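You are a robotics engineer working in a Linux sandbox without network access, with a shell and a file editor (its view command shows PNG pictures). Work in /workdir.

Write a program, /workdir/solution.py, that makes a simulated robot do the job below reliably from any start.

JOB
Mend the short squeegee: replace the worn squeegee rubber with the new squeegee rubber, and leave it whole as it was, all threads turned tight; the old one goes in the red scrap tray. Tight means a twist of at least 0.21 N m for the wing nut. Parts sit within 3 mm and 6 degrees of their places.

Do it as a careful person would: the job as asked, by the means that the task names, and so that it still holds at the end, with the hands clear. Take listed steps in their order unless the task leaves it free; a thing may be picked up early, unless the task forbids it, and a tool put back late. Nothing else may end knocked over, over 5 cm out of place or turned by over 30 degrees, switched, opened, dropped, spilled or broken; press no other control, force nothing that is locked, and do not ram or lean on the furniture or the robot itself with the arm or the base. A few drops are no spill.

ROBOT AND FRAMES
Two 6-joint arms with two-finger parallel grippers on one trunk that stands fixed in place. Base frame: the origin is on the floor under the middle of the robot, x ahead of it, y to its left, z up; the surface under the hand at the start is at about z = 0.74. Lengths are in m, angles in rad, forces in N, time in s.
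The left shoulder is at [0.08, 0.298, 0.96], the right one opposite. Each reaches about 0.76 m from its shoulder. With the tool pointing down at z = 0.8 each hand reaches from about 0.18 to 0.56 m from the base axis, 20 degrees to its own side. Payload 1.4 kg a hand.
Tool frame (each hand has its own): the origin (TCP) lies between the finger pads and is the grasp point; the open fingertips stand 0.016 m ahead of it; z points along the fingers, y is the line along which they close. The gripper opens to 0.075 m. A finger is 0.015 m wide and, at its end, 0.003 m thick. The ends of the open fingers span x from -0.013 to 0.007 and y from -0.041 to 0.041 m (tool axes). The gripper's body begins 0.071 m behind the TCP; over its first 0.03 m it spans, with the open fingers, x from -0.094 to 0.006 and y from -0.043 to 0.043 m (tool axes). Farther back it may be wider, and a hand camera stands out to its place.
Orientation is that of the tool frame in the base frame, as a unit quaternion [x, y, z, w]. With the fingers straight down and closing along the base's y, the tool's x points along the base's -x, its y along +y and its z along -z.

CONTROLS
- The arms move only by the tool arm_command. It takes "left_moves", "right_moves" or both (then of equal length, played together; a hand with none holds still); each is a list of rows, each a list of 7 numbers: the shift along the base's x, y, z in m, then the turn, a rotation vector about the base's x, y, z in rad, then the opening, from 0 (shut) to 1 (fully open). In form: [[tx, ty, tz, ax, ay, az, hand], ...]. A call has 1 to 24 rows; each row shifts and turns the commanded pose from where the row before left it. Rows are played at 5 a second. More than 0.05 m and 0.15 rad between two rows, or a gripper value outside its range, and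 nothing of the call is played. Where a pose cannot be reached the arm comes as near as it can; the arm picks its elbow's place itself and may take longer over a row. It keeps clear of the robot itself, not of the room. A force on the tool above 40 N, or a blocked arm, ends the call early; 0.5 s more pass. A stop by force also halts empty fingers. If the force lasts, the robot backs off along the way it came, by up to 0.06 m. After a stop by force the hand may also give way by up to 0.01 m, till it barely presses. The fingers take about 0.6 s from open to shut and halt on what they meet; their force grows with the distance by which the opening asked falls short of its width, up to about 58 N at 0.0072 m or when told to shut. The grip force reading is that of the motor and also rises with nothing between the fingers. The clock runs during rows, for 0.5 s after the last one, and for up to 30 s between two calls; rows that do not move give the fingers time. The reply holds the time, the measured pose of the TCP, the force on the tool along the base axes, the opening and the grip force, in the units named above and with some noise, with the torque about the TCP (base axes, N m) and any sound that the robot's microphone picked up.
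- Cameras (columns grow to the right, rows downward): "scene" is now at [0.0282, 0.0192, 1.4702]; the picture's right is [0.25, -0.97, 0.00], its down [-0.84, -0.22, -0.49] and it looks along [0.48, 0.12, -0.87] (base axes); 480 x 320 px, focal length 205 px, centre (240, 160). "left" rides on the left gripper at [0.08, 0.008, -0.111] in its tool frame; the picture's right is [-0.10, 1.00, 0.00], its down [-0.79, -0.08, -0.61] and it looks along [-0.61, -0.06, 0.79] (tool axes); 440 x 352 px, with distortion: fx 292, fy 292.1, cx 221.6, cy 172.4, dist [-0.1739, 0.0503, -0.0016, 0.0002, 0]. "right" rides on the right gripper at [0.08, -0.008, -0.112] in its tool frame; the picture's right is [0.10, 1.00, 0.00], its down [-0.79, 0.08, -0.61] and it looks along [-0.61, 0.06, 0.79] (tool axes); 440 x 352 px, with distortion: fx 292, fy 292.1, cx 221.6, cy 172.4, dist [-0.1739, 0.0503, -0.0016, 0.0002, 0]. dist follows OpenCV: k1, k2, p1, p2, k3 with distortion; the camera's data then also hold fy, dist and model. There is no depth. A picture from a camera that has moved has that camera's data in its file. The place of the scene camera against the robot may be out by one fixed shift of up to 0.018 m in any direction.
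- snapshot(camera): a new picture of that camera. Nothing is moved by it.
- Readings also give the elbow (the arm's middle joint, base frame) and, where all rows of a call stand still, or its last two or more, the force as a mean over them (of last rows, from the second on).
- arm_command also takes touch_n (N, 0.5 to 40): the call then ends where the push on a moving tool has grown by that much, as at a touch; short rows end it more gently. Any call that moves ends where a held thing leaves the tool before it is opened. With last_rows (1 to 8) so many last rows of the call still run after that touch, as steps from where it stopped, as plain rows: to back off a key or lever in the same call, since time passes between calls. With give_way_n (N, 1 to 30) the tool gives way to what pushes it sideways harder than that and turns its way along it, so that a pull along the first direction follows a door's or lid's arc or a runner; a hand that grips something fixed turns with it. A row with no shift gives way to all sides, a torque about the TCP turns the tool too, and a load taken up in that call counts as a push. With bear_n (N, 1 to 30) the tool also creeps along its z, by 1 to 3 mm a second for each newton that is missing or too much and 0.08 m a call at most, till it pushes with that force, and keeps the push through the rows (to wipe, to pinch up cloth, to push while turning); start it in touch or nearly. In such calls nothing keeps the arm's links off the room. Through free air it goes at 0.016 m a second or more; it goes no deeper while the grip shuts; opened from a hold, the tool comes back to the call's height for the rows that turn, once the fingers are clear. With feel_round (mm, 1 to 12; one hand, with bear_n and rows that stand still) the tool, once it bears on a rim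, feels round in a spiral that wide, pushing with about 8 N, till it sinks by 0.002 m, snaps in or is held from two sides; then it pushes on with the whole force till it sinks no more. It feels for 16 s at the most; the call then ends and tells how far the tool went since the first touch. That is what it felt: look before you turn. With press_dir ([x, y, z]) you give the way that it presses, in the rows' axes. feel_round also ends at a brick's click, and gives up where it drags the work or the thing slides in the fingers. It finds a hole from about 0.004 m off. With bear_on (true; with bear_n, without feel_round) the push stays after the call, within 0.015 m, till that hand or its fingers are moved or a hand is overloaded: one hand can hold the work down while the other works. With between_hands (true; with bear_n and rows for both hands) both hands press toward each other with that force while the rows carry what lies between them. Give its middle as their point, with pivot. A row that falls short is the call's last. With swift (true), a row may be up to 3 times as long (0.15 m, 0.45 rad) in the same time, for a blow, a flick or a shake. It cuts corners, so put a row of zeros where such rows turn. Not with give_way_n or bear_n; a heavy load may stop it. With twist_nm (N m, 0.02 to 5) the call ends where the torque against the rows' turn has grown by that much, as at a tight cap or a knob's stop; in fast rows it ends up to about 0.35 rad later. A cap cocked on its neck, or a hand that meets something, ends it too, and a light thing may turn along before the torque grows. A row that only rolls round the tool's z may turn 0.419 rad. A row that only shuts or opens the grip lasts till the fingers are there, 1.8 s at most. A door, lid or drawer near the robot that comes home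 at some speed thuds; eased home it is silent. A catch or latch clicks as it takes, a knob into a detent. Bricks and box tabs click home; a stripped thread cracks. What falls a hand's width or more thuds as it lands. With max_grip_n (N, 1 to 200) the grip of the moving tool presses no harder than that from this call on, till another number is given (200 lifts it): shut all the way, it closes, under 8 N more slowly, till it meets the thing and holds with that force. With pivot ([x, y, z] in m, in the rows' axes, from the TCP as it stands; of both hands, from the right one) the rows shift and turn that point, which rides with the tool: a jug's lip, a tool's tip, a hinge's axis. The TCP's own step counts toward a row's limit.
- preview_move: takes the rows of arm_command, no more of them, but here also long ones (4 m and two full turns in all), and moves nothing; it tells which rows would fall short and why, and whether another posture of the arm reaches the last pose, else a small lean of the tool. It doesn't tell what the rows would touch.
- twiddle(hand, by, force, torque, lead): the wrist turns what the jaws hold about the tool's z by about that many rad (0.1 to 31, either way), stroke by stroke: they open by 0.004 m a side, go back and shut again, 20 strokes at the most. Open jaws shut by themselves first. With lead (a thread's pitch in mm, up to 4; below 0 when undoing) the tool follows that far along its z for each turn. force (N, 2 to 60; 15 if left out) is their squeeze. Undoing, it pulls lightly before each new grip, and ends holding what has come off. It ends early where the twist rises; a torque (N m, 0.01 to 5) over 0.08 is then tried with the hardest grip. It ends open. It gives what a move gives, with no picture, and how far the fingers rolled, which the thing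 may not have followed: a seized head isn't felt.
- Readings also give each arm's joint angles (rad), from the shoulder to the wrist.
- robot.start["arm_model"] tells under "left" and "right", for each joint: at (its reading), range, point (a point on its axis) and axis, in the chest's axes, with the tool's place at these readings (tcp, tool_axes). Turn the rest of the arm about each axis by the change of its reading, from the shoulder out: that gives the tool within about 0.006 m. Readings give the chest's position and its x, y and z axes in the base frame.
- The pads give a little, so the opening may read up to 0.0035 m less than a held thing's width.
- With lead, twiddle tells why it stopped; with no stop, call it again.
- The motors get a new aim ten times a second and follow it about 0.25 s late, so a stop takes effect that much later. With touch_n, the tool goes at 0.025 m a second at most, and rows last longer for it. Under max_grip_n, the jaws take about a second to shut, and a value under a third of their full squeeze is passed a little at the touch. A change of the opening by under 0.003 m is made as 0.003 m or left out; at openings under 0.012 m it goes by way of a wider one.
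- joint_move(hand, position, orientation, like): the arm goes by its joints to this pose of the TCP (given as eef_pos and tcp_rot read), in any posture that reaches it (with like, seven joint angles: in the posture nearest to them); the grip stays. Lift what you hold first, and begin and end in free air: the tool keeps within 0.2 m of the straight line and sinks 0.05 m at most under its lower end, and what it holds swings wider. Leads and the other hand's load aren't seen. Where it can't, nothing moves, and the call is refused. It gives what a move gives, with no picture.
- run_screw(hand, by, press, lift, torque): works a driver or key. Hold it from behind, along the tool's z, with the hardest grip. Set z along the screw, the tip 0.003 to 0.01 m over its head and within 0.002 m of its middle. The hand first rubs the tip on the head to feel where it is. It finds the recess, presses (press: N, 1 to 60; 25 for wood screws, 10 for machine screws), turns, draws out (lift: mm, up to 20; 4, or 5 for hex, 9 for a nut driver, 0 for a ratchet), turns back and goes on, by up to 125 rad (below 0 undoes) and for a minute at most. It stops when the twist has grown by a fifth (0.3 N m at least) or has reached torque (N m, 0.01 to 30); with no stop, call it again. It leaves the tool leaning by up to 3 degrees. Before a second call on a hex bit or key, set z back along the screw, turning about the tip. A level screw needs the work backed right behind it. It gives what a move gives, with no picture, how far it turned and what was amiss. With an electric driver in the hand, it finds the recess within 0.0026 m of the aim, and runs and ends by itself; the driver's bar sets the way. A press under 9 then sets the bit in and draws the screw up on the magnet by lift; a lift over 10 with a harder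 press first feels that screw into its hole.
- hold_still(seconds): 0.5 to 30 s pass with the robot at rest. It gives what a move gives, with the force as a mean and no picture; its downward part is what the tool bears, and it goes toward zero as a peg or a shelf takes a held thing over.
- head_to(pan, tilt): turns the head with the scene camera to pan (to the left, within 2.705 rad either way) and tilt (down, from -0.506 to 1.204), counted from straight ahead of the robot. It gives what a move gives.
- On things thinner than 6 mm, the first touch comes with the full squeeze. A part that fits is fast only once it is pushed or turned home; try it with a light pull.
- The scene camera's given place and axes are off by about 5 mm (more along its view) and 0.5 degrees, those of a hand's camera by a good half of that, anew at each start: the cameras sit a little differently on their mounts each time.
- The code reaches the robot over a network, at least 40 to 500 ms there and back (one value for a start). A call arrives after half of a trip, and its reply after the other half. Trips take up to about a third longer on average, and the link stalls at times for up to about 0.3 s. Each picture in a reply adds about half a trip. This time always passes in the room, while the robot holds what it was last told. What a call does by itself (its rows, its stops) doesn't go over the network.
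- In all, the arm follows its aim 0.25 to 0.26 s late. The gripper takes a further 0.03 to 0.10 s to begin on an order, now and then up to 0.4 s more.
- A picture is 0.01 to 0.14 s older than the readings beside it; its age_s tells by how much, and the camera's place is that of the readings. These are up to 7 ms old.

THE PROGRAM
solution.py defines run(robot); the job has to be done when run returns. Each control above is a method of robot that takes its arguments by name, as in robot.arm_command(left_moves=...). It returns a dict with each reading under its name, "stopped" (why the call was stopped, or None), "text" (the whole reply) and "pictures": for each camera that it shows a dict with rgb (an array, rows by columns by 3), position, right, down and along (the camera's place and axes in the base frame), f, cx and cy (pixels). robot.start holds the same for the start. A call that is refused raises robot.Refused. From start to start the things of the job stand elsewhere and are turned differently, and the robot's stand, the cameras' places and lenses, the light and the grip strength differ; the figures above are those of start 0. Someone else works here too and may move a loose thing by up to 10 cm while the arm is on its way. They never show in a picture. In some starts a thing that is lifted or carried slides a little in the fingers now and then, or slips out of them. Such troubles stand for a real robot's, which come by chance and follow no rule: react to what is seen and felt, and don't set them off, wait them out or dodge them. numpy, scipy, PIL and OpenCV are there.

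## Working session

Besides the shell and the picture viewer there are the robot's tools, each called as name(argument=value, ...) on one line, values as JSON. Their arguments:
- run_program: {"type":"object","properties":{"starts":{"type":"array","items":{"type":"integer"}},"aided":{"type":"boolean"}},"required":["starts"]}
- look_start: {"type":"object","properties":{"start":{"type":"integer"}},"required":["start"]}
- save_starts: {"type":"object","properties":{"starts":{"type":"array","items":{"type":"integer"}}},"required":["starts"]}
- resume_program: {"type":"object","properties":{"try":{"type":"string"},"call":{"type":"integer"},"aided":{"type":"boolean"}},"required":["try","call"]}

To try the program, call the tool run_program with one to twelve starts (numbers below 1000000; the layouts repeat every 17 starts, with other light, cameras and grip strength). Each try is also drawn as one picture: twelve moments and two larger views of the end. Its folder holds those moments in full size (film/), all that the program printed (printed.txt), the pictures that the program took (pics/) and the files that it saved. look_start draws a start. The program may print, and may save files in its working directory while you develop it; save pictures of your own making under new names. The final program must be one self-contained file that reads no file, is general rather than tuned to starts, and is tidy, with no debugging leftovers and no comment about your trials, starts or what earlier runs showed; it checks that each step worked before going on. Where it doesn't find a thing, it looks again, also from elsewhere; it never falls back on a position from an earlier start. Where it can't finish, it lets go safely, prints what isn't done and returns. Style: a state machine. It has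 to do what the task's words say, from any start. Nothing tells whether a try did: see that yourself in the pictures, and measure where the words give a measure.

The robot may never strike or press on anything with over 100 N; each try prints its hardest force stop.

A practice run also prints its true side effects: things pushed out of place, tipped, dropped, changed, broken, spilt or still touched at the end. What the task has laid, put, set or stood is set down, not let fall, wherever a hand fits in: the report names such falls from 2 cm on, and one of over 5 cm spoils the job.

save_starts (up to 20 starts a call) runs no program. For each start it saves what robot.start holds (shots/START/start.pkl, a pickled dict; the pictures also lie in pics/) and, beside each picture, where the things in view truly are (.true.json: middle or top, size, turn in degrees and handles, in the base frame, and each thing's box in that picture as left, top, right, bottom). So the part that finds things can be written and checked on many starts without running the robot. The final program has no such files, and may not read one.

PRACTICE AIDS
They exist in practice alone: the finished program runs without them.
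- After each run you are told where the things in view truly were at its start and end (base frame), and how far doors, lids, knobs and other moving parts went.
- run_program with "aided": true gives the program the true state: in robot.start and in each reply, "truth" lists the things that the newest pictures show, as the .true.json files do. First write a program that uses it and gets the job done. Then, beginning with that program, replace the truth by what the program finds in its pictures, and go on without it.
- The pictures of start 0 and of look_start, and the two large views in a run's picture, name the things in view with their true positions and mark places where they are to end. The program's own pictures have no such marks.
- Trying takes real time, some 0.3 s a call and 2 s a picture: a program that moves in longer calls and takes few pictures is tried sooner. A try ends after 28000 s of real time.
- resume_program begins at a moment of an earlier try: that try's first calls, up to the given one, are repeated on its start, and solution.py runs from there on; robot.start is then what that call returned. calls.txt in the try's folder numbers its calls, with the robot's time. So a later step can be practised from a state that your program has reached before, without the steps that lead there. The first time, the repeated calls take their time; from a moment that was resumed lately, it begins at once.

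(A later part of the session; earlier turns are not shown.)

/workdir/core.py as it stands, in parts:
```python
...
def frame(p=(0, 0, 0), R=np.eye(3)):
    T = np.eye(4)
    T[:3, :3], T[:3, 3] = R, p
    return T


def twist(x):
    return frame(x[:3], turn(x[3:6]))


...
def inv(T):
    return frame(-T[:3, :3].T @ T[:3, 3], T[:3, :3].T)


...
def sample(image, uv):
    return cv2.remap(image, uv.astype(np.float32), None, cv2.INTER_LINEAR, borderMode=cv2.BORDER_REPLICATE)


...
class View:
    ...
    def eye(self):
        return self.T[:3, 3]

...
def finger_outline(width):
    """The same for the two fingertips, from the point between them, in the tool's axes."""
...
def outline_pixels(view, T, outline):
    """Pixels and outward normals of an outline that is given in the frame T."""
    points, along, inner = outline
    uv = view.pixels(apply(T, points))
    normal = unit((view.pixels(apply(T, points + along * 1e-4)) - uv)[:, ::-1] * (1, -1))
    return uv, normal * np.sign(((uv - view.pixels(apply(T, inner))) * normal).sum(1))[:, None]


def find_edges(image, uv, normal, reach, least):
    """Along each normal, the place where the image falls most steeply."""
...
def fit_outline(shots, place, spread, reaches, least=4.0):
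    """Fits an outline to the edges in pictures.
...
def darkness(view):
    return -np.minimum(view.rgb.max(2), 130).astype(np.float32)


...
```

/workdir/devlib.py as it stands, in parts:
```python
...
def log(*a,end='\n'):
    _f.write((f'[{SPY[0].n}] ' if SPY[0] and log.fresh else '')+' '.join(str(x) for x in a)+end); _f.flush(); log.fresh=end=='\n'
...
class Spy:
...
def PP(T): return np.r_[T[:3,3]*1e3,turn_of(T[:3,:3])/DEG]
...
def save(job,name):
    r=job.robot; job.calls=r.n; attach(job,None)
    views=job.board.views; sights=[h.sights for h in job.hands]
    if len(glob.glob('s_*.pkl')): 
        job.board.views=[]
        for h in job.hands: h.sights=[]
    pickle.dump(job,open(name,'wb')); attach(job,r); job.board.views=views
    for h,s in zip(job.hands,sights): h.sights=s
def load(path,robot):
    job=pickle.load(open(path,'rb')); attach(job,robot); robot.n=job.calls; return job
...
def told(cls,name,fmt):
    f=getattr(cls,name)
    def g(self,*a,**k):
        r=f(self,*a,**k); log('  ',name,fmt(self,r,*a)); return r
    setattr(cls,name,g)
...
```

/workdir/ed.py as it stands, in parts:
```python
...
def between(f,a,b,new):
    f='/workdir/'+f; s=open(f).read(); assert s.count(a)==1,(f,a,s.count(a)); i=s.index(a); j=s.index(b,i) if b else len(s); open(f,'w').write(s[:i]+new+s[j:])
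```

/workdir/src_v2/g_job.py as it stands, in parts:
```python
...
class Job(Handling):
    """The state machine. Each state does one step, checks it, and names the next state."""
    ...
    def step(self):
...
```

```bash
cd /workdir && cat mont.py; cat src/b_view.py src/c_board.py
```

```text
import sys
from PIL import Image, ImageDraw
def mont(files,out,cols=3,sc=1.5,crop=None):
    ims=[Image.open(f).convert('RGB') for f in files]
    if crop: ims=[i.crop(crop) for i in ims]
    w=int(max(i.width for i in ims)*sc); h=int(max(i.height for i in ims)*sc)
    rows=(len(ims)+cols-1)//cols
    W=Image.new('RGB',(w*cols,h*rows))
    for k,(i,f) in enumerate(zip(ims,files)):
        i=i.resize((int(i.width*sc),int(i.height*sc)),Image.BICUBIC)
        ImageDraw.Draw(i).text((3,3),f.split('/')[-1],fill=(255,0,255))
        W.paste(i,(w*(k%cols),h*(k//cols)))
    W.save(out)
if __name__=='__main__':
    out=sys.argv[1]; cols=int(sys.argv[2]); sc=float(sys.argv[3]); fs=sys.argv[4:]; crop=None
    if fs[0].startswith('crop='): crop=tuple(int(x) for x in fs[0][5:].split(',')); fs=fs[1:]
    mont(fs,out,cols,sc,crop)
# ---------------------------------------------------------------- pictures

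class View:
    """A picture and the pose T of its camera."""

    def __init__(self, picture):
        self.rgb = np.asarray(picture["rgb"])
        self.h, self.w = self.rgb.shape[:2]
        self.f = np.array([picture["f"], picture.get("fy", picture["f"])], float)
        self.c = np.array([picture["cx"], picture["cy"]], float) - 0.5
        self.dist = np.array(picture.get("dist", np.zeros(5)), float)
        axes = np.array([picture["right"], picture["down"], picture["along"]], float).T
        self.read = frame(picture["position"], Rotation.from_matrix(axes).as_matrix())
        self.T = self.read
        self.log = np.log(self.rgb.astype(np.float32) + 8)
        soft = cv2.GaussianBlur(self.log, (0, 0), 0.8)
        self.warmth = soft[..., 0] - soft[..., 2]
        self.greenness = soft[..., 1] - (soft[..., 0] + soft[..., 2]) / 2
        self.lightness = soft.mean(2)
        self.tone = self.wood = self.tensor = self.tool = None
        self.sure = False
        self.hidden = np.zeros((self.h, self.w), np.uint8)

    @property
    def eye(self):
        return self.T[:3, 3]

    def gradients(self):
        """The products xx, xy and yy of the colour gradient."""
        if self.tensor is None:
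            soft = cv2.GaussianBlur(self.log, (0, 0), 0.7)
            grey = soft.mean(2, keepdims=True)
            gx, gy = (cv2.Sobel(np.concatenate([grey, 2 * (soft - grey)], 2), -1, *d) / 8 for d in ((1, 0), (0, 1)))
            self.tensor = np.stack([(gx * gx).sum(2), (gx * gy).sum(2), (gy * gy).sum(2)], -1)
        return self.tensor

    def lens(self, Q):
        z = np.maximum(Q[..., 2], 1e-3)
        x, y = Q[..., 0] / z, Q[..., 1] / z
        k1, k2, p1, p2, k3 = self.dist.tolist()
        r2 = np.minimum(x * x + y * y, 2.5)
        k = 1 + r2 * (k1 + r2 * (k2 + r2 * k3))
        u = x * k + 2 * p1 * x * y + p2 * (r2 + 2 * x * x)
        v = y * k + p1 * (r2 + 2 * y * y) + 2 * p2 * x * y
        (fx, fy), (cx, cy) = self.f.tolist(), self.c.tolist()
        return np.stack([u * fx + cx, v * fy + cy], -1)

    def pixels(self, P):
        return self.lens((np.asarray(P) - self.eye) @ self.T[:3, :3])

    def inside(self, uv, margin=0):
        return (uv >= margin).all(-1) & (uv < np.array([self.w, self.h]) - 1 - margin).all(-1)

    def rays(self, uv):
        K = np.array([[self.f[0], 0, self.c[0]], [0, self.f[1], self.c[1]], [0, 0, 1]])
        n = cv2.undistortPointsIter(np.asarray(uv, float).reshape(-1, 1, 2), K, self.dist, None, None,
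                                    (cv2.TERM_CRITERIA_COUNT, 20, 0)).reshape(-1, 2)
        return np.c_[n, np.ones(len(n))] @ self.T[:3, :3].T

    def hit(self, uv, z=0.0):
        d = self.rays(uv)
        return self.eye + d * ((z - self.eye[2]) / d[:, 2])[:, None]

    def grid(self, plane, shape, step):
        """Pixels of a grid that starts at the origin of the frame plane and runs along its x and y."""
        M = (inv(self.T) @ plane).astype(np.float32)
        i = np.arange(shape[0], dtype=np.float32)[:, None, None] * step
        j = np.arange(shape[1], dtype=np.float32)[None, :, None] * step
        return self.lens(M[:3, 3] + i * M[:3, 0] + j * M[:3, 1]).astype(np.float32)

    def slide(self, P):
        """How the board points P under fixed pixels move when the camera is nudged."""
        d = P - self.eye
        J = np.concatenate([np.tile(np.eye(3), (len(d), 1, 1)), np.cross(d[:, None], np.eye(3))], 2)
        return J[:, :2] - (d[:, :2] / d[:, 2:])[:, :, None] * J[:, 2:]

    def cover(self, T, lo, hi):
        """Mask of the box from lo to hi in the frame T."""
        axes = [np.linspace(a, b, n) for a, b, n in zip(lo, hi, (5, 7, 2))]
        uv = self.pixels(apply(T, np.stack(np.meshgrid(*axes), -1).reshape(-1, 3)))
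        mask = np.zeros((self.h, self.w), np.uint8)
        cv2.fillConvexPoly(mask, cv2.convexHull(np.clip(uv, -2000, 2000).round().astype(np.int32)), 1)
        return mask

    def tone_at(self, P):
        """The typical colour of the picture at the points P."""
        uv = self.pixels(P)
        u, v = uv[self.inside(uv)].round().astype(int).T
        lit = self.lightness[v, u] > np.percentile(self.lightness[v, u], 80) - 0.5
        return np.array([np.median(c[v, u][lit]) for c in (self.warmth, self.greenness, self.lightness)])

    def mark_wood(self, margin=0.0):
        """Marks the bare board with its specks."""
        warm, green, light = self.tone
        m = (abs(self.warmth - warm) < 0.17) & (abs(self.greenness - green) < 0.07) & (self.lightness > light - 0.9)
        m = cv2.morphologyEx(m.astype(np.uint8), cv2.MORPH_OPEN, disk(2))
        _, label, stats, _ = cv2.connectedComponentsWithStats(1 - m, connectivity=4)
        speck = stats[:, cv2.CC_STAT_AREA] < 700
        speck[0] = True
        grow = np.array([margin, margin, 0])
        m = speck[label].astype(np.uint8) * (1 - self.cover(np.eye(4), HOLDER_BOX[0] - grow, HOLDER_BOX[1] + grow))
        m[[0, -1]] = m[:, [0, -1]] = 0
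        self.wood = cv2.erode(m, disk(3))

    def colour(self, name):
        """How much each pixel has that colour, from 0 to 1, judged against the board's tone."""
        warm, green, light = (c - t for c, t in zip((self.warmth, self.greenness, self.lightness), self.tone))
        if name == "dark":
            sheen = ramp(light, -0.2, -0.45) * ramp(warm, -0.27, -0.34)
            return np.maximum(ramp(light, -0.55, -1.0) * ramp(warm, 0.35, 0.1), sheen) * ramp(green, 0.25, 0.1)
        if name == "green":
            return ramp(green, 0.15, 0.4)
        if name == "red":
            return ramp(green, -0.14, -0.26)
        return ramp(warm, 0.2, 0.45) * ramp(green, -0.25, -0.12)


def find_pattern(views, z, centre, reach, yaws, patches, step=0.002):
    """Finds a flat pattern at the height z. A patch is (colour, weight, x from, x to, half length).

    Returns its frame and how well it fits, 1 at best."""
    rim = int(np.ceil(max(max(abs(p[2]), abs(p[3]), p[4]) for p in patches) / step)) + 1
    n = int(reach / step) + rim
    plane = frame((centre[0] - n * step, centre[1] - n * step, z))
    seen, colours = 0, {p[0]: 0 for p in patches}
    for view in views:
        uv = view.grid(plane, (2 * n + 1, 2 * n + 1), step)
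        weight = cv2.remap(1 - view.hidden.astype(np.float32), uv, None, cv2.INTER_NEAREST)
        seen = seen + weight
        for name in colours:
            colours[name] = colours[name] + weight * cv2.remap(view.colour(name), uv, None, cv2.INTER_LINEAR)
    layers = {name: c / np.maximum(seen, 1) for name, c in colours.items()}
    layers["seen"] = np.minimum(seen, 1)
    best, m = (-np.inf, None), 2 * (n - rim) + 1
    for yaw in yaws:
        M = cv2.getRotationMatrix2D((n, n), -yaw / DEG, 1)
        sums = {name: cv2.integral(cv2.warpAffine(layer, M, seen.shape)) for name, layer in layers.items()}
        fit = 0
        for name, weight, x0, x1, half in patches:
            a, b, c, d = (rim + int(round(e / step + 0.5 + 1e-6)) for e in (x0, x1, -half, half))
            total, area = (S[b:b + m, d:d + m] - S[a:a + m, d:d + m] - S[b:b + m, c:c + m] + S[a:a + m, c:c + m]
                           for S in (sums[name], sums["seen"]))
            size = (b - a) * (d - c)
            fit = fit + weight * (total + 0.25 * (size - area)) / size
        i, j = np.unravel_index(np.argmax(fit), fit.shape)
        if fit[i, j] > best[0]:
            best = (fit[i, j], flat_frame(centre[0], centre[1], z, yaw) @ frame(((i + rim - n) * step, (j + rim - n) * step, 0)))
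    return best[1], best[0]


def slab_pattern(colour, half, border=0.008):
    """A rectangle of one colour with none of it round about."""
    x, y = half[:2]
    ratio = (x + border) * (y + border) / (x * y)
    return [(colour, 1 + 0.5 / (ratio - 1), -x, x, y), (colour, -0.5 * ratio / (ratio - 1), -x - border, x + border, y + border)]


SQUEEGEE_PATTERN = [("dark", 0.4, -0.011, 0.011, 0.08), ("orange", 0.5, -0.034, -0.011, 0.08),
                    ("orange", 0.4, 0.035, 0.059, 0.08), ("orange", -0.3, -0.011, 0.03, 0.08),
                    ("orange", -0.6, -0.06, 0.085, 0.12), ("dark", -0.5, -0.06, 0.085, 0.12)]


def box_outline(eye, half, step=0.003):
    """Points along the outline of a box about the origin as seen from eye, with directions and inner points."""
    points, along = [], []
    for k in range(3):
        a, b = (i for i in range(3) if i != k)
        for sa in (-1, 1):
            for sb in (-1, 1):
                if (sa * eye[a] > half[a]) != (sb * eye[b] > half[b]):
                    q = np.zeros((max(2, int(2 * half[k] / step)), 3))
                    q[:, k] = np.linspace(-1, 1, len(q)) * (half[k] - 0.002)
                    q[:, a], q[:, b] = sa * half[a], sb * half[b]
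                    points.append(q)
                    along.append(np.tile(np.eye(3)[k], (len(q), 1)))
    points, along = np.vstack(points), np.vstack(along)
    return points, along, points * along


def finger_outline(width):
    """The same for the two fingertips, from the point between them, in the tool's axes."""
    edges = [((5.8, 0.7, 0), (5.8, 1.9, 0), 3), ((5.8, 2.9, -2), (5.8, 5.5, -16), 12),
             ((3.8, 0, 0), (-3.9, 0, 0), 7), ((-7.6, 0, -2), (-23.1, 0.4, -20), 12)]
    points = np.vstack([np.linspace(a, b, n) for a, b, n in edges]) / 1000 + (0, width / 2 + 0.0003, 0)
    along = np.vstack([np.tile(unit(np.subtract(b, a)), (n, 1)) for a, b, n in edges])
    inner = np.tile((0, width / 2 + 0.002, -0.01), (len(points), 1))
    return tuple(np.vstack([a, a * (1, -1, 1)]) for a in (points, along, inner))


def outline_pixels(view, T, outline):
    """Pixels and outward normals of an outline that is given in the frame T."""
    points, along, inner = outline
    uv = view.pixels(apply(T, points))
    normal = unit((view.pixels(apply(T, points + along * 1e-4)) - uv)[:, ::-1] * (1, -1))
    return uv, normal * np.sign(((uv - view.pixels(apply(T, inner))) * normal).sum(1))[:, None]


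def find_edges(image, uv, normal, reach, least):
    """Along each normal, the place where the image falls most steeply."""
    d = np.arange(-reach - 1.5, reach + 1.6, 0.5)
    side = normal[:, ::-1] * (1, -1)
    profile = sum(sample(image, (uv + side * k)[:, None] + normal[:, None] * d[:, None]) for k in (-1, 0, 1)) / 3
    fall, d = (profile[:, :-4] - profile[:, 4:]) / 2, d[2:-2]
    k = np.argmax(fall[:, 1:-1] * (1 - 0.4 * (d[1:-1] / (reach + 1)) ** 2), 1) + 1
    a, b, c = (fall[np.arange(len(k)), k + i] for i in (-1, 0, 1))
    offset = d[k] + 0.5 * np.clip((a - c) / np.minimum(2 * (a - 2 * b + c), -1e-9), -1, 1)
    return uv + normal * offset[:, None], (b > least) & (b >= a) & (b >= c)


def fit_outline(shots, place, spread, reaches, least=4.0):
    """Fits an outline to the edges in pictures.

    A shot is (view, image that is high inside the outline, outline as a function of the frame, hidden
    pixels or None); place gives the frame from parameters that are expected within spread of zero.
    Returns the parameters and the share of the outline in view that was found."""
    x = np.zeros(len(spread) + 1)
    for reach in reaches:
        seen, expected = [], 0
        for view, image, shape, hidden in shots:
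            outline = shape(place(x))
            uv, normal = outline_pixels(view, place(x), outline)
            visible = view.inside(uv, 3)
            if hidden is not None:
                visible &= sample(hidden, uv[None])[0] == 0
            edge, ok = find_edges(image, uv, normal, reach, least)
            ok &= visible
            expected += visible.sum()
            seen.append((view, outline[0][ok], edge[ok], normal[ok]))

        def misses(y):
            T = place(y)
            return np.concatenate([((v.pixels(apply(T, P)) - e) * n).sum(1) + y[-1] for v, P, e, n in seen])

        scale, prior = max(0.3, reach / 8), np.r_[spread, 0.3]
        for _ in range(4):
            r = misses(x)
            J = np.stack([(misses(x + e) - r) / 1e-3 for e in np.diag(prior) * 1e-3], 1)
            w = 1 / (1 + (r / scale) ** 2) / (2 * scale) ** 2
            x = x - prior * np.linalg.solve((J.T * w) @ J + np.eye(len(x)), (J.T * w) @ r + x / prior)
    return x[:-1], (abs(misses(x)) < 0.8).sum() / max(expected, 20)


def box_shape(view, half):
    return lambda T: box_outline(apply(inv(T), view.eye), half)


def darkness(view):
    return -np.minimum(view.rgb.max(2), 130).astype(np.float32)


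def circle_edges(x, y, z, radius, n):
    a = (np.arange(n) + 0.5) * 2 * np.pi / n
    return np.c_[x + radius * np.cos(a), y + radius * np.sin(a), z + 0 * a, -np.sin(a), np.cos(a), 0 * a]


def line_edges(a, b, n):
    a, b = np.array(a, float), np.array(b, float)
    return np.c_[a + (np.arange(n)[:, None] + 0.5) / n * (b - a), np.tile(unit(b - a), (n, 1))]


def nut_edges():
    """Points and directions of the edges on a wing nut's upper side; its wings lie along x."""
    edges = [circle_edges(0, 0, HUB_TOP, 0.0065, 28), circle_edges(0, 0, HUB_TOP, 0.003, 16)]
    for s in (-1, 1):
        root, peak, end = (np.array([s * r, 0, z]) for r, z in ((0.0055, HUB_TOP), WING_PEAK, WING_END))
        side = np.array([0, 0.0018, 0])
        edges += [line_edges(a + t, b + t, n) for a, b, n in ((root, peak, 4), (peak, end, 3)) for t in (side, -side)]
        edges += [line_edges(a - side, a + side, 2) for a in (peak, end)]
    return np.vstack(edges)


def held_nut_edges(near):
    """Those edges of a nut between the fingers that run across its wings; near is the camera's side of it along x."""
    top, bottom = circle_edges(0, 0, HUB_TOP, 0.0065, 48), circle_edges(0, 0, 0, 0.0065, 48)
    beside = (abs(top[:, 1]) > 0.002) & (abs(top[:, 1]) < 0.0055)
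    far_wing = [line_edges((-near * x, -0.0015, z), (-near * x, 0.0015, z), 5) for x, z in (WING_PEAK, WING_END)]
    return np.vstack([top[beside], bottom[beside & (bottom[:, 0] * near > 0)], *far_wing])


def stud_edges(eye, foot):
    """The same for a stud that shows from the height foot up, as seen from eye."""
    side = 0.003 * unit(np.cross(eye, (0, 0, 1)))
    rim, base = circle_edges(0, 0, STUD_TOP - 0.0007, 0.003, 20), circle_edges(0, 0, foot, 0.0033, 16)
    return np.vstack([circle_edges(0, 0, STUD_TOP, 0.0023, 8), rim[rim[:, :2] @ eye[:2] < 0], base[base[:, :2] @ eye[:2] > 0]]
                     + [line_edges(t + (0, 0, foot + 0.001), t + (0, 0, STUD_TOP - 0.001), 10) for t in (side, -side)])


def edge_fit(view, edges, frames):
    """How clearly the edges show, from 0 to 1, with the thing in each of the frames."""
    if len(frames) > 4000:
        return np.concatenate([edge_fit(view, edges, frames[k:k + 4000]) for k in range(0, len(frames), 4000)])
    M = (inv(view.T) @ frames).astype(np.float32)
    points, along = (edges[:, k:k + 3].astype(np.float32) @ M[:, :3, :3].transpose(0, 2, 1) for k in (0, 3))
    points += M[:, None, :3, 3]
    uv = view.lens(points)
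    t = unit(view.lens(points + along * np.float32(1e-3)) - uv)
    J = cv2.remap(view.gradients(), uv, None, cv2.INTER_CUBIC)
    across = J[..., 0] * t[..., 1] ** 2 - 2 * J[..., 1] * t[..., 0] * t[..., 1] + J[..., 2] * t[..., 0] ** 2
    across, askew = np.sqrt(np.maximum([across, J[..., 0] + J[..., 2] - across], 0))
    seen = cv2.remap(1 - view.hidden, uv, None, cv2.INTER_NEAREST)
    return (seen * (across - askew) / (across + askew + 0.05)).sum(1) / np.maximum(seen.sum(1), 0.7 * len(edges))


def match_edges(shots, T, reach, step):
    """Seeks a thing within reach of the frame T: shifts and turns about its own axes.

    A shot is (view, edges). Returns the best frame and its fit."""
    reach, step = np.array(reach, float), np.array(step, float)
    best, counts = np.zeros(6), np.round(reach / step)
    for _ in range(7):
        X = best + np.stack(np.meshgrid(*(np.arange(-n, n + 1) for n in counts)), -1).reshape(-1, 6) * step
        frames = np.tile(np.eye(4), (len(X), 1, 1))
        frames[:, :3, 3], frames[:, :3, :3] = X[:, :3], Rotation.from_rotvec(X[:, 3:]).as_matrix()
        frames = T @ frames
        fit = np.mean([edge_fit(view, edges, frames) for view, edges in shots], 0)
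        k = np.argmax(fit)
        best, counts, step = X[k], np.sign(reach), step * 0.6
    return frames[k], fit[k]


# ---------------------------------------------------------------- the board as a landmark

class Board:
    """A top view of the board's grain and specks, made from the hands' pictures; it tells where a camera is."""
    STEP, BLOCK, BLOCKS = 0.0007, 16, (30, 74)
    CORNER = np.array([-0.2, -0.41, 0.0])

    def __init__(self):
        self.views = []
        self.map = None
        i, j = np.meshgrid(*((np.arange(n) + 0.5) * self.BLOCK - 0.5 for n in self.BLOCKS), indexing="ij")
        self.centres = self.CORNER + np.stack([i, j, 0 * i], -1) * self.STEP

    def top_view(self, view):
        """The fine pattern of the wood in a picture, where it is valid, and its first block; or None."""
        uv = view.pixels(self.centres)
        seen = (cv2.remap(view.wood, uv.astype(np.float32), None, cv2.INTER_NEAREST) > 0)
        seen &= np.linalg.norm(self.centres - view.eye, axis=-1) < 0.45
        if not seen.any():
            return None
        at = np.argwhere(seen)
        lo, hi = np.maximum(at.min(0) - 1, 0), np.minimum(at.max(0) + 2, self.BLOCKS)
        uv = view.grid(frame(self.CORNER + np.r_[lo, 0] * self.BLOCK * self.STEP), (hi - lo) * self.BLOCK, self.STEP)
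        mask = cv2.remap(view.wood, uv, None, cv2.INTER_NEAREST).astype(np.float32)
        image = cv2.remap(view.log, uv, None, cv2.INTER_LINEAR) * mask[..., None]
        fine, broad = (cv2.GaussianBlur(image, (0, 0), s) / np.maximum(cv2.GaussianBlur(mask, (0, 0), s), 1e-3)[..., None]
                       for s in (1.3, 4.0))
        return (fine - broad) * mask[..., None], cv2.erode(mask, disk(3)), lo

    def shifts(self, A, B):
        """Block by block, the normal equations for the shift between two top views; or None."""
        if A is None or B is None:
            return None
        lo = np.maximum(A[2], B[2])
        size = np.minimum(*(X[2] + np.array(X[1].shape) // self.BLOCK for X in (A, B))) - lo
        if size.min() < 1:
            return None
        cut_a, cut_b = (tuple(slice(s * self.BLOCK, (s + n) * self.BLOCK) for s, n in zip(lo - X[2], size)) for X in (A, B))
        mask, a, b = A[1][cut_a] * B[1][cut_b], A[0][cut_a], B[0][cut_b]
        if mask.sum() < 2000:
            return None

        def mean(X):
            X = X[..., 0] + X[..., 1] + X[..., 2] if X.ndim == 3 else X
            return cv2.resize(X * mask, size[::-1].tolist(), interpolation=cv2.INTER_AREA).astype(float)

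        filled, aa, bb = mean(mask), mean(a * a), mean(b * b)
        likeness = mean(a * b) / np.sqrt(aa * bb + 1e-14)
        ka, kb = (np.kron((e + 1e-7) ** -0.5, np.ones((self.BLOCK,) * 2)).astype(np.float32)[..., None] for e in (aa, bb))
        gx, gy = ((cv2.Sobel(a, -1, *d) * ka + cv2.Sobel(b, -1, *d) * kb) / 16 for d in ((0, 1), (1, 0)))
        diff, ok = a * ka - b * kb, (filled > 0.3) & (likeness > 0.55)
        if ok.sum() < 8:
            return None
        weight, xy = (filled * 6 / (1.02 - likeness))[ok, None], mean(gx * gy)
        H = np.stack([mean(gx * gx), xy, xy, mean(gy * gy)], -1)[ok] * weight / self.STEP ** 2
        r = np.stack([mean(gx * diff), mean(gy * diff)], -1)[ok] * weight / self.STEP
        return self.centres[tuple((np.argwhere(ok) + lo).T)], H.reshape(-1, 2, 2), r, ok.sum() / (filled > 0.3).sum()

    @staticmethod
    def solve(terms, spread, pull):
        """Robust least squares over terms (columns, J, H, r), with a prior toward pull."""
        x = np.zeros(len(spread))
        for _ in range(4):
            A, g = np.diag(spread ** -2.0), pull / spread ** 2
            for columns, J, H, r in terms:
                e = r - np.einsum("nab,nb->na", H, J @ x[columns])
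                miss = (e * np.linalg.solve(H + 1e3 * np.eye(2), e[..., None])[..., 0]).sum(1)
                Jw = J / (1 + miss / (2 * np.median(miss) + 1))[:, None, None]
                A[np.ix_(columns, columns)] += np.einsum("nai,naj->ij", Jw, H @ J)
                g[columns] += np.einsum("nai,na->i", Jw, r)
            x = np.linalg.solve(A, g)
        return x

    def draw(self):
        shape = tuple(n * self.BLOCK for n in self.BLOCKS)
        total, weights = np.zeros(shape + (3,), np.float32), np.zeros(shape, np.float32)
        for view in self.views:
            image, mask, lo = self.top_view(view)
            blocks = tuple(slice(s, s + n // self.BLOCK) for s, n in zip(lo, mask.shape))
            cut = tuple(slice(s.start * self.BLOCK, s.stop * self.BLOCK) for s in blocks)
            d = np.linalg.norm(self.centres[blocks] - view.eye, axis=-1)
            sharp = cv2.resize(((view.eye[2] / d) ** 2 * (0.25 / d) ** 4).astype(np.float32), mask.shape[::-1])
            weight = sharp * mask * cv2.blur(mask, (9, 9))
            total[cut] += image * weight[..., None]
            weights[cut] += weight
        self.map = total / np.maximum(weights, 1e-9)[..., None], (weights > 0).astype(np.float32), np.zeros(2, int)

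    def match_specks(self, view, reach):
        """Corrects the camera's pose roughly, from specks that are sought within reach."""
        top = self.top_view(view)
        if top is None:
            return
        image, mask, known, known_mask = (cv2.resize(X, None, fx=0.5, fy=0.5, interpolation=cv2.INTER_AREA)
                                          for X in (top[0] * top[1][..., None], top[1], *self.map[:2]))
        lo, pad, h = top[2] * self.BLOCK // 2, int(reach / self.STEP / 2) + 1, 8
        known = cv2.copyMakeBorder(known, pad, pad, pad, pad, cv2.BORDER_CONSTANT, value=0)
        corner = cv2.cornerMinEigenVal(image.mean(2), 7) * (cv2.blur(mask, (9, 9)) > 0.9) * (cv2.blur(mask, (17, 17)) > 0.7)
        corner *= known_mask[lo[0]:lo[0] + mask.shape[0], lo[1]:lo[1] + mask.shape[1]] > 0.5
        corner[:h] = corner[-h - 1:] = corner[:, :h] = corner[:, -h - 1:] = 0
        peaks = np.argwhere((corner == cv2.dilate(corner, disk(6))) & (corner > 0))
        pairs = []
        for i, j in sorted(peaks.tolist(), key=lambda p: -corner[p[0], p[1]])[:60]:
            patch, (a, b) = image[i - h:i + h + 1, j - h:j + h + 1], lo + (i, j)
            window = known[a - h:a + h + 1 + 2 * pad, b - h:b + h + 1 + 2 * pad]
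            energy = cv2.boxFilter((window ** 2).sum(2), -1, (2 * h + 1,) * 2, normalize=False)[h:-h, h:-h]
            own = (patch ** 2).sum()
            fit = cv2.matchTemplate(window, patch, cv2.TM_CCORR) / np.sqrt(np.maximum(energy, 0.3 * own) * own)
            _, best, _, (db, da) = cv2.minMaxLoc(fit)
            if best > 0.55:
                pairs.append(((a, b, -0.25), (a + da - pad, b + db - pad, -0.25)))
        if len(pairs) < 6:
            return
        here, there = self.CORNER + (np.array(pairs).transpose(1, 0, 2) * 2 + 0.5) * self.STEP
        _, agree = cv2.estimateAffine2D(here[:, :2] * 1e3, there[:, :2] * 1e3, ransacReprojThreshold=1.5 + reach * 80)
        if agree is None or agree.sum() < 6:
            return
        weight, uv, moved = agree[:, 0].astype(float), view.pixels(here), np.zeros(6)
        firm = np.repeat([2 / reach, 0.5 / reach], 3) ** 2
        for k in range(8):
            P = view.hit(uv)
            miss, J = (there - P)[:, :2] / 0.001, view.slide(P) / 0.001
            if k > 1:
                weight = 1 / (1 + (miss ** 2).sum(1) / 2) ** 2
            d = np.linalg.solve(np.einsum("n,nai,naj->ij", weight, J, J) + np.diag(firm),
                                np.einsum("n,nai,na->i", weight, J, miss) - moved * firm)
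            view.T, moved = nudged(view.T, d), moved + d

    def locate(self, view, reach):
        """Finds the camera's pose from a guess that is good to about reach. Tells whether it did."""
        for r in (reach, 0.008) if reach > 0.012 else (reach,):
            view.mark_wood(0.002 + r / 4)
            self.match_specks(view, r)
        view.mark_wood(0.002)
        moved = np.zeros(6)
        for _ in range(10):
            found = self.shifts(self.top_view(view), self.map)
            if found is None:
                return False
            J = view.slide(found[0])
            d = self.solve([(np.arange(6), J, *found[1:3])], np.repeat([0.003, 0.015], 3), -moved)
            view.T, moved = nudged(view.T, d), moved + d
            if abs(J @ d).mean() < 1.5e-5:
                break
        return len(found[0]) >= 30 and found[3] > 0.6

    def adjust(self, rounds):
        """Makes the poses of all the map's pictures agree with each other."""
        n = len(self.views)
        for _ in range(rounds if n > 1 else 0):
            tops, terms = [self.top_view(v) for v in self.views], []
            for a in range(n):
                for b in range(a):
                    found = self.shifts(tops[a], tops[b])
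                    if found is not None:
                        J = np.concatenate([self.views[a].slide(found[0]), -self.views[b].slide(found[0])], 2)
                        terms.append((np.r_[6 * a:6 * a + 6, 6 * b:6 * b + 6], J, *found[1:3]))
            x = self.solve(terms, np.tile(np.repeat([0.01, 0.05], 3), n), np.zeros(6 * n)).reshape(n, 6)
            for view, d in zip(self.views, x):
                view.T = nudged(view.T, d)
            if abs(x[:, :3]).max() < 1e-4:
                break
        self.draw()

    def rebase(self, origin, scale=1.0):
        """Makes the frame origin the work frame, and scale the unit of length."""
        for view in self.views:
            view.T = inv(origin) @ view.T
            view.T[:3, 3] /= scale
            view.mark_wood(0.002)
        self.draw()
```

```bash
cd /workdir && P=runs/053_start49/pics; python mont.py my/m49.png 4 0.8 $(ls $P/*_right.png | sed -n 2,17p)
```

```text
(no output)
```

View /workdir/my/m49.png

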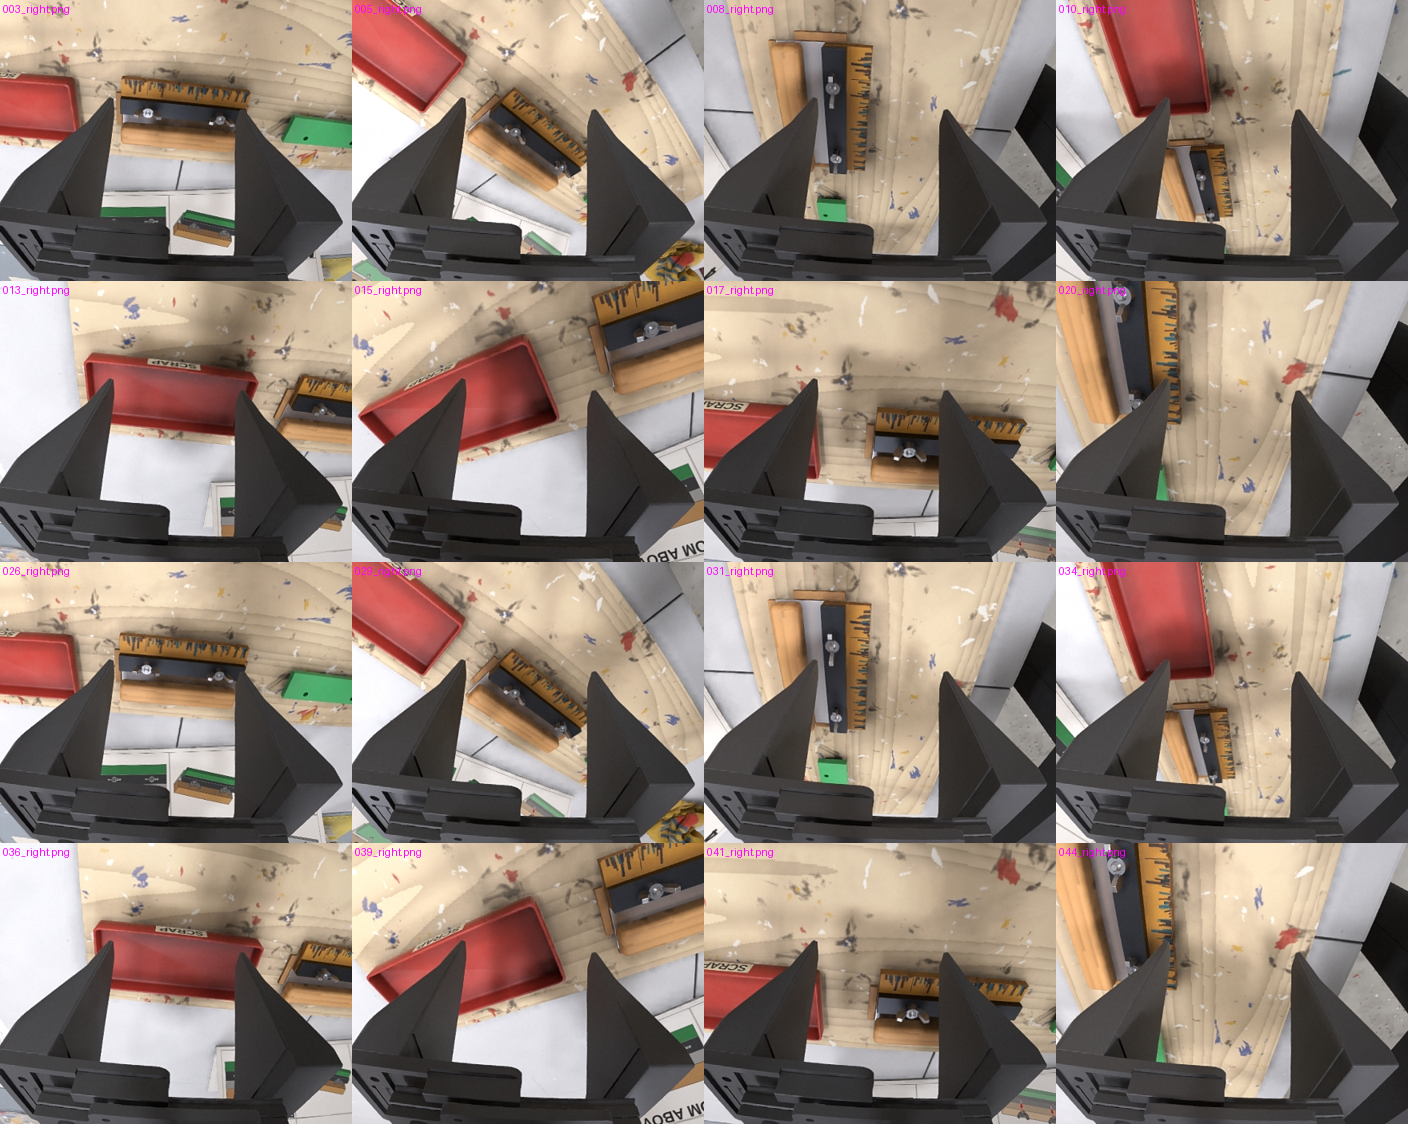

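```bash
cd /workdir && cat > solution.py <<'E'
import sys; sys.path.insert(0,'/workdir')
from devlib import *
told(Board,'locate',lambda s,r,v,reach:(r,PP(v.T).round(1).tolist(),v.tone.round(2),int(v.wood.sum())))
told(Hand,'calibrate_camera',lambda s,r,v:(r,len(v),PP(s.camera_shift).round(1).tolist()))
_fo=core.fit_outline
def fo(*a,**k):
    r=_fo(*a,**k); log('   fit_outline',r[0]*1e3,r[1]); return r
core.fit_outline=fo
_fp=core.find_pattern
def fp(*a,**k):
    r=_fp(*a,**k); log('   find_pattern',PP(r[0]),r[1]); return r
core.find_pattern=fp
def run(robot):
    robot=Spy(robot); job=Job(robot); job.step(); save(job,'s_end.pkl')
E
```

```text
(no output)
```

run_program(starts=[49], aided=true)

```text
start 49: the program ran to its end; ended at 23 s after 17 calls; force stops 0; side effects: none; picture: runs/054_start49/film.png
truly, at the start (base frame, m): new squeegee rubber middle [0.469, 0.145, 0.761], turned -90.0 degrees; clamp bar middle [0.455, -0.09, 0.768], turned -90.0 degrees; wing nut middle [0.455, -0.045, 0.781], turned -90.0 degrees; wing nut middle [0.455, -0.135, 0.781], turned -90.0 degrees; worn squeegee rubber middle [0.443, -0.09, 0.759], turned -90.0 degrees; red scrap tray top [0.475, -0.33, 0.753], turned -90.0 degrees; squeegee work board middle [0.425, -0.09, 0.748], turned -90.0 degrees; squeegee holder middle [0.479, -0.09, 0.767], turned -90.0 degrees; red scrap tray middle [0.475, -0.33, 0.761], turned -90.0 degrees; squeegee leaflet middle [0.731, -0.008, 0.873], turned -82.0 degrees
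truly, at the end (base frame, m): new squeegee rubber middle [0.469, 0.145, 0.761], turned -90.0 degrees; clamp bar middle [0.455, -0.09, 0.768], turned -90.0 degrees; wing nut middle [0.455, -0.045, 0.781], turned -90.0 degrees; wing nut middle [0.455, -0.135, 0.781], turned -90.0 degrees; worn squeegee rubber middle [0.443, -0.09, 0.759], turned -90.0 degrees; squeegee work board middle [0.425, -0.09, 0.748], turned -90.0 degrees; squeegee holder middle [0.479, -0.09, 0.767], turned -90.0 degrees; red scrap tray middle [0.475, -0.33, 0.761], turned -90.0 degrees; squeegee leaflet middle [0.731, -0.008, 0.873], turned -82.0 degrees
```

```bash
cd /workdir && cut -c1-200 runs/054_start49/dev.txt
```

```text
[0] step: find the squeegee and the parts
[1]    find_pattern [450. -84.  23.   0.   0.   0.] 0.7272887653848417
[3]    find_pattern [ -0.28 -16.    23.     0.     0.    -1.  ] 0.6878386321203295
[5]    locate (np.True_, [-131.4, -157.5, 268.8, 61.3, 146.1, 50.5], array([0.25, 0.02, 5.29], dtype=float32), 39371)
[7]    locate (np.True_, [-29.7, -141.1, 233.7, 6.8, -168.5, -59.2], array([0.25, 0.02, 5.29], dtype=float32), 41340)
[7]    find_pattern [ 7.  4. 23.  0.  0.  0.] 0.804490356311252
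[7]    fit_outline [ 1.62  2.23 -9.52 57.97] 0.7522388059701492
[9]    locate (np.True_, [-58.1, -275.8, 244.0, 5.9, 168.0, 58.7], array([0.25, 0.02, 5.29], dtype=float32), 35668)
[11]    locate (np.True_, [-143.4, -256.4, 257.2, 98.5, 112.8, 40.1], array([0.25, 0.02, 5.29], dtype=float32), 34340)
[13]    locate (np.True_, [-84.6, -119.6, 208.4, 122.0, 81.1, 28.5], array([0.25, 0.02, 5.29], dtype=float32), 33212)
[15]    locate (np.True_, [-161.6, -90.4, 195.3, 101.4, 111.8, 38.0], array([0.25, 0.02, 5.29], dtype=float32), 67968)
[17]    locate (np.True_, [-77.1, -79.8, 195.8, 8.9, -168.5, -58.8], array([0.25, 0.02, 5.29], dtype=float32), 42779)
[17]    fit_outline [ 1.3   0.61 -0.57  0.78  0.22 -1.17] 0.45588235294117646
[17]    calibrate_camera (np.False_, 8, [0.0, 0.0, 0.0, 0.0, 0.0, 0.0])
[17] failed: the right hand could not find its bearings
```

```bash
cd /workdir && cat > t_cc.py <<'E'
import pickle,numpy as np,glob,sys,cv2
import devlib
class Refused(Exception): pass
from core import *
import core
o=sys.stdout
job=pickle.load(open(sys.argv[1],'rb'))
hand=job.hands[int(sys.argv[2])]
views=[v for v,_ in hand.sights]
o.write(f"width {hand.width} n {len(views)} f {views[0].f} c {views[0].c} dist {views[0].dist}\n")
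view=views[-1]; image=np.percentile([darkness(v) for v in views],30,axis=0).astype(np.float32)
outline=finger_outline(hand.width); view.T=hand.mount
uv,normal=outline_pixels(view,np.eye(4),outline)
steps=np.stack(np.meshgrid(*[np.arange(-20,21)]*2),-1).reshape(-1,1,2)
contrast=sample(image,uv+steps-2*normal)-sample(image,uv+steps+2*normal)
sc=np.clip(contrast,-30,30).sum(1); best=steps[np.argmax(sc),0]; o.write(f"best {best} {sc.max()/len(uv)}\n")
guess=frame(hand.mount[:3,:2]@(best/view.f)*inv(hand.mount)[2,3])
x,share=fit_outline([(view,image,lambda T:outline,None)],lambda y:guess@twist(y),np.repeat([0.004,0.004],3),(5,3,2,2))
o.write(f"{x*1e3} {share}\n")
uv2,n2=outline_pixels(view,guess@twist(x),outline)
e,ok=find_edges(image,uv2,n2,5,4.0)
o.write(str(np.round(((e-uv2)*n2).sum(1),1).reshape(2,-1))+"\n"+str(ok.astype(int).reshape(2,-1))+"\n")
S=6
im=cv2.cvtColor((-image*1.9).astype(np.uint8),cv2.COLOR_GRAY2BGR)
im=cv2.resize(im,None,fx=S,fy=S,interpolation=cv2.INTER_CUBIC)
for pts,c in ((uv,(255,0,0)),(uv2,(0,0,255))):
    for p in pts: cv2.circle(im,tuple(((p+0.5)*S).astype(int).tolist()),2,c,-1)
cv2.imwrite('my/cc.png',im[105*S:200*S,100*S:340*S])
E
python t_cc.py runs/054_start49/s_end.pkl 1
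```

```text
width 0.075 n 8 f [292.  292.1] c [221.1 171.9] dist [-0.17  0.05 -0.    0.    0.  ]
best [-7 -5] 14.042706489562988
[ 1.3   0.61 -0.57  0.78  0.22 -1.17] 0.45588235294117646
[[-5.  -5.  -5.  -5.   3.7  5.5  5.5  5.5  5.5  5.5  4.3  3.9  3.6  3.3  3.1 -5.  -5.  -5.  -5.  -5.  -5.  -5.  -5.  -5.  -5.  -5.  -5.  -5.  -5.  -5.  -5.  -5.  -5.
  -5. ]
 [-0.4  0.1  0.2  0.2  0.2  0.2  0.2  0.3  0.2  0.1  0.1  0.2  0.2  0.2  0.   0.1  0.  -0.3 -0.2  0.3  0.2  0.  -0.   0.   0.2  0.1  0.3  0.4  0.2  0.6  0.2  0.5  0.2
   0.1]]
[[0 0 0 0 1 0 0 0 0 0 0 0 0 0 0 0 0 0 0 0 0 0 0 0 0 0 0 0 0 0 0 0 0 0]
 [1 1 1 1 1 1 1 1 1 1 1 1 1 1 1 1 1 1 1 1 1 1 1 1 1 1 1 1 1 1 1 1 1 1]]
```

View /workdir/my/cc.png

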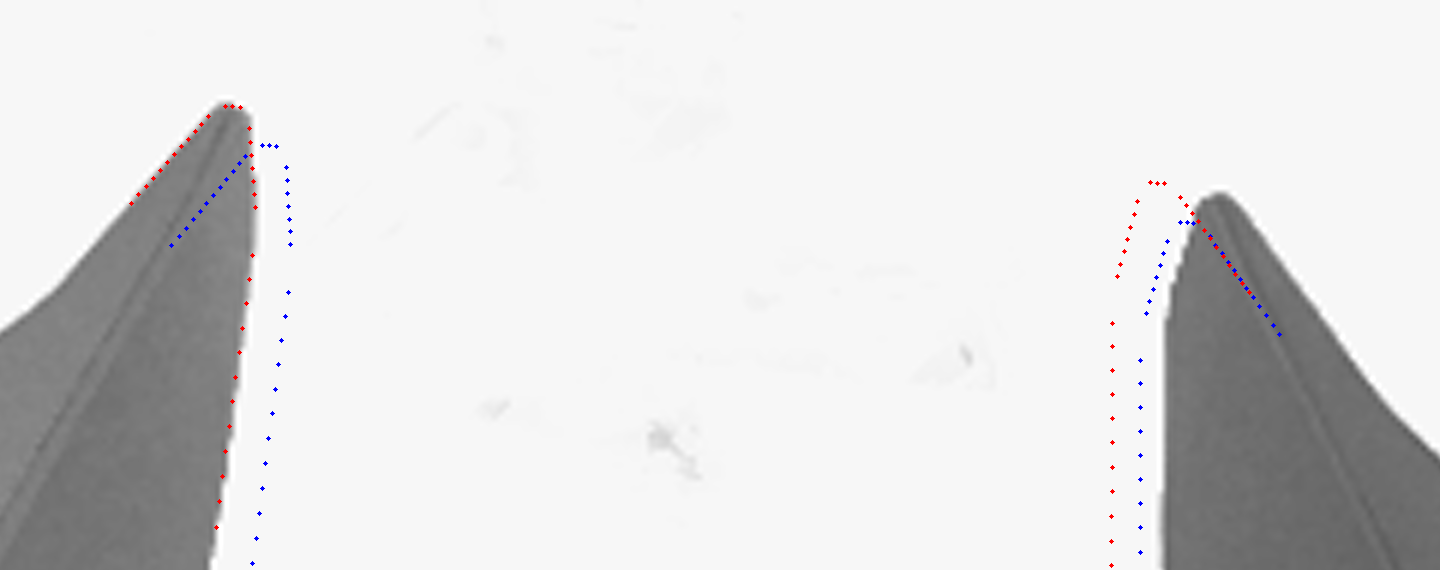

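```bash
cd /workdir && cat > e10.py <<'E'
from ed import *
between('src/d_arm.py','''        uv, normal = outline_pixels(view, np.eye(4), outline)
''','''        x, share = fit_outline(''','''        steps, guesses = np.stack(np.meshgrid(*[np.arange(-24, 25)] * 2), -1).reshape(-1, 1, 2), []
        for depth in np.arange(-0.02, 0.0201, 0.002):
            uv, normal = outline_pixels(view, frame(self.mount[:3, 2] * depth), outline)
            contrast = sample(image, uv + steps - 2 * normal) - sample(image, uv + steps + 2 * normal)
            scores = np.clip(contrast, -30, 30).sum(1)
            aside = steps[np.argmax(scores), 0] / view.f * (inv(self.mount)[2, 3] + depth)
            guesses.append((scores.max(), frame(self.mount[:3, :3] @ np.r_[aside, depth])))
        guess = max(guesses, key=lambda g: g[0])[1]
''')
E
cat ed.py; grep -n "def sample" -A6 src/a_base.py
```

```text
def sub(f,a,b):
    f='/workdir/'+f; s=open(f).read(); assert s.count(a)==1,(f,a,s.count(a)); open(f,'w').write(s.replace(a,b))
def between(f,a,b,new):
    f='/workdir/'+f; s=open(f).read(); assert s.count(a)==1,(f,a,s.count(a)); i=s.index(a); j=s.index(b,i) if b else len(s); open(f,'w').write(s[:i]+new+s[j:])
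150:def sample(image, uv):
151-    return cv2.remap(image, uv.astype(np.float32), None, cv2.INTER_LINEAR, borderMode=cv2.BORDER_REPLICATE)
152-
153-
```

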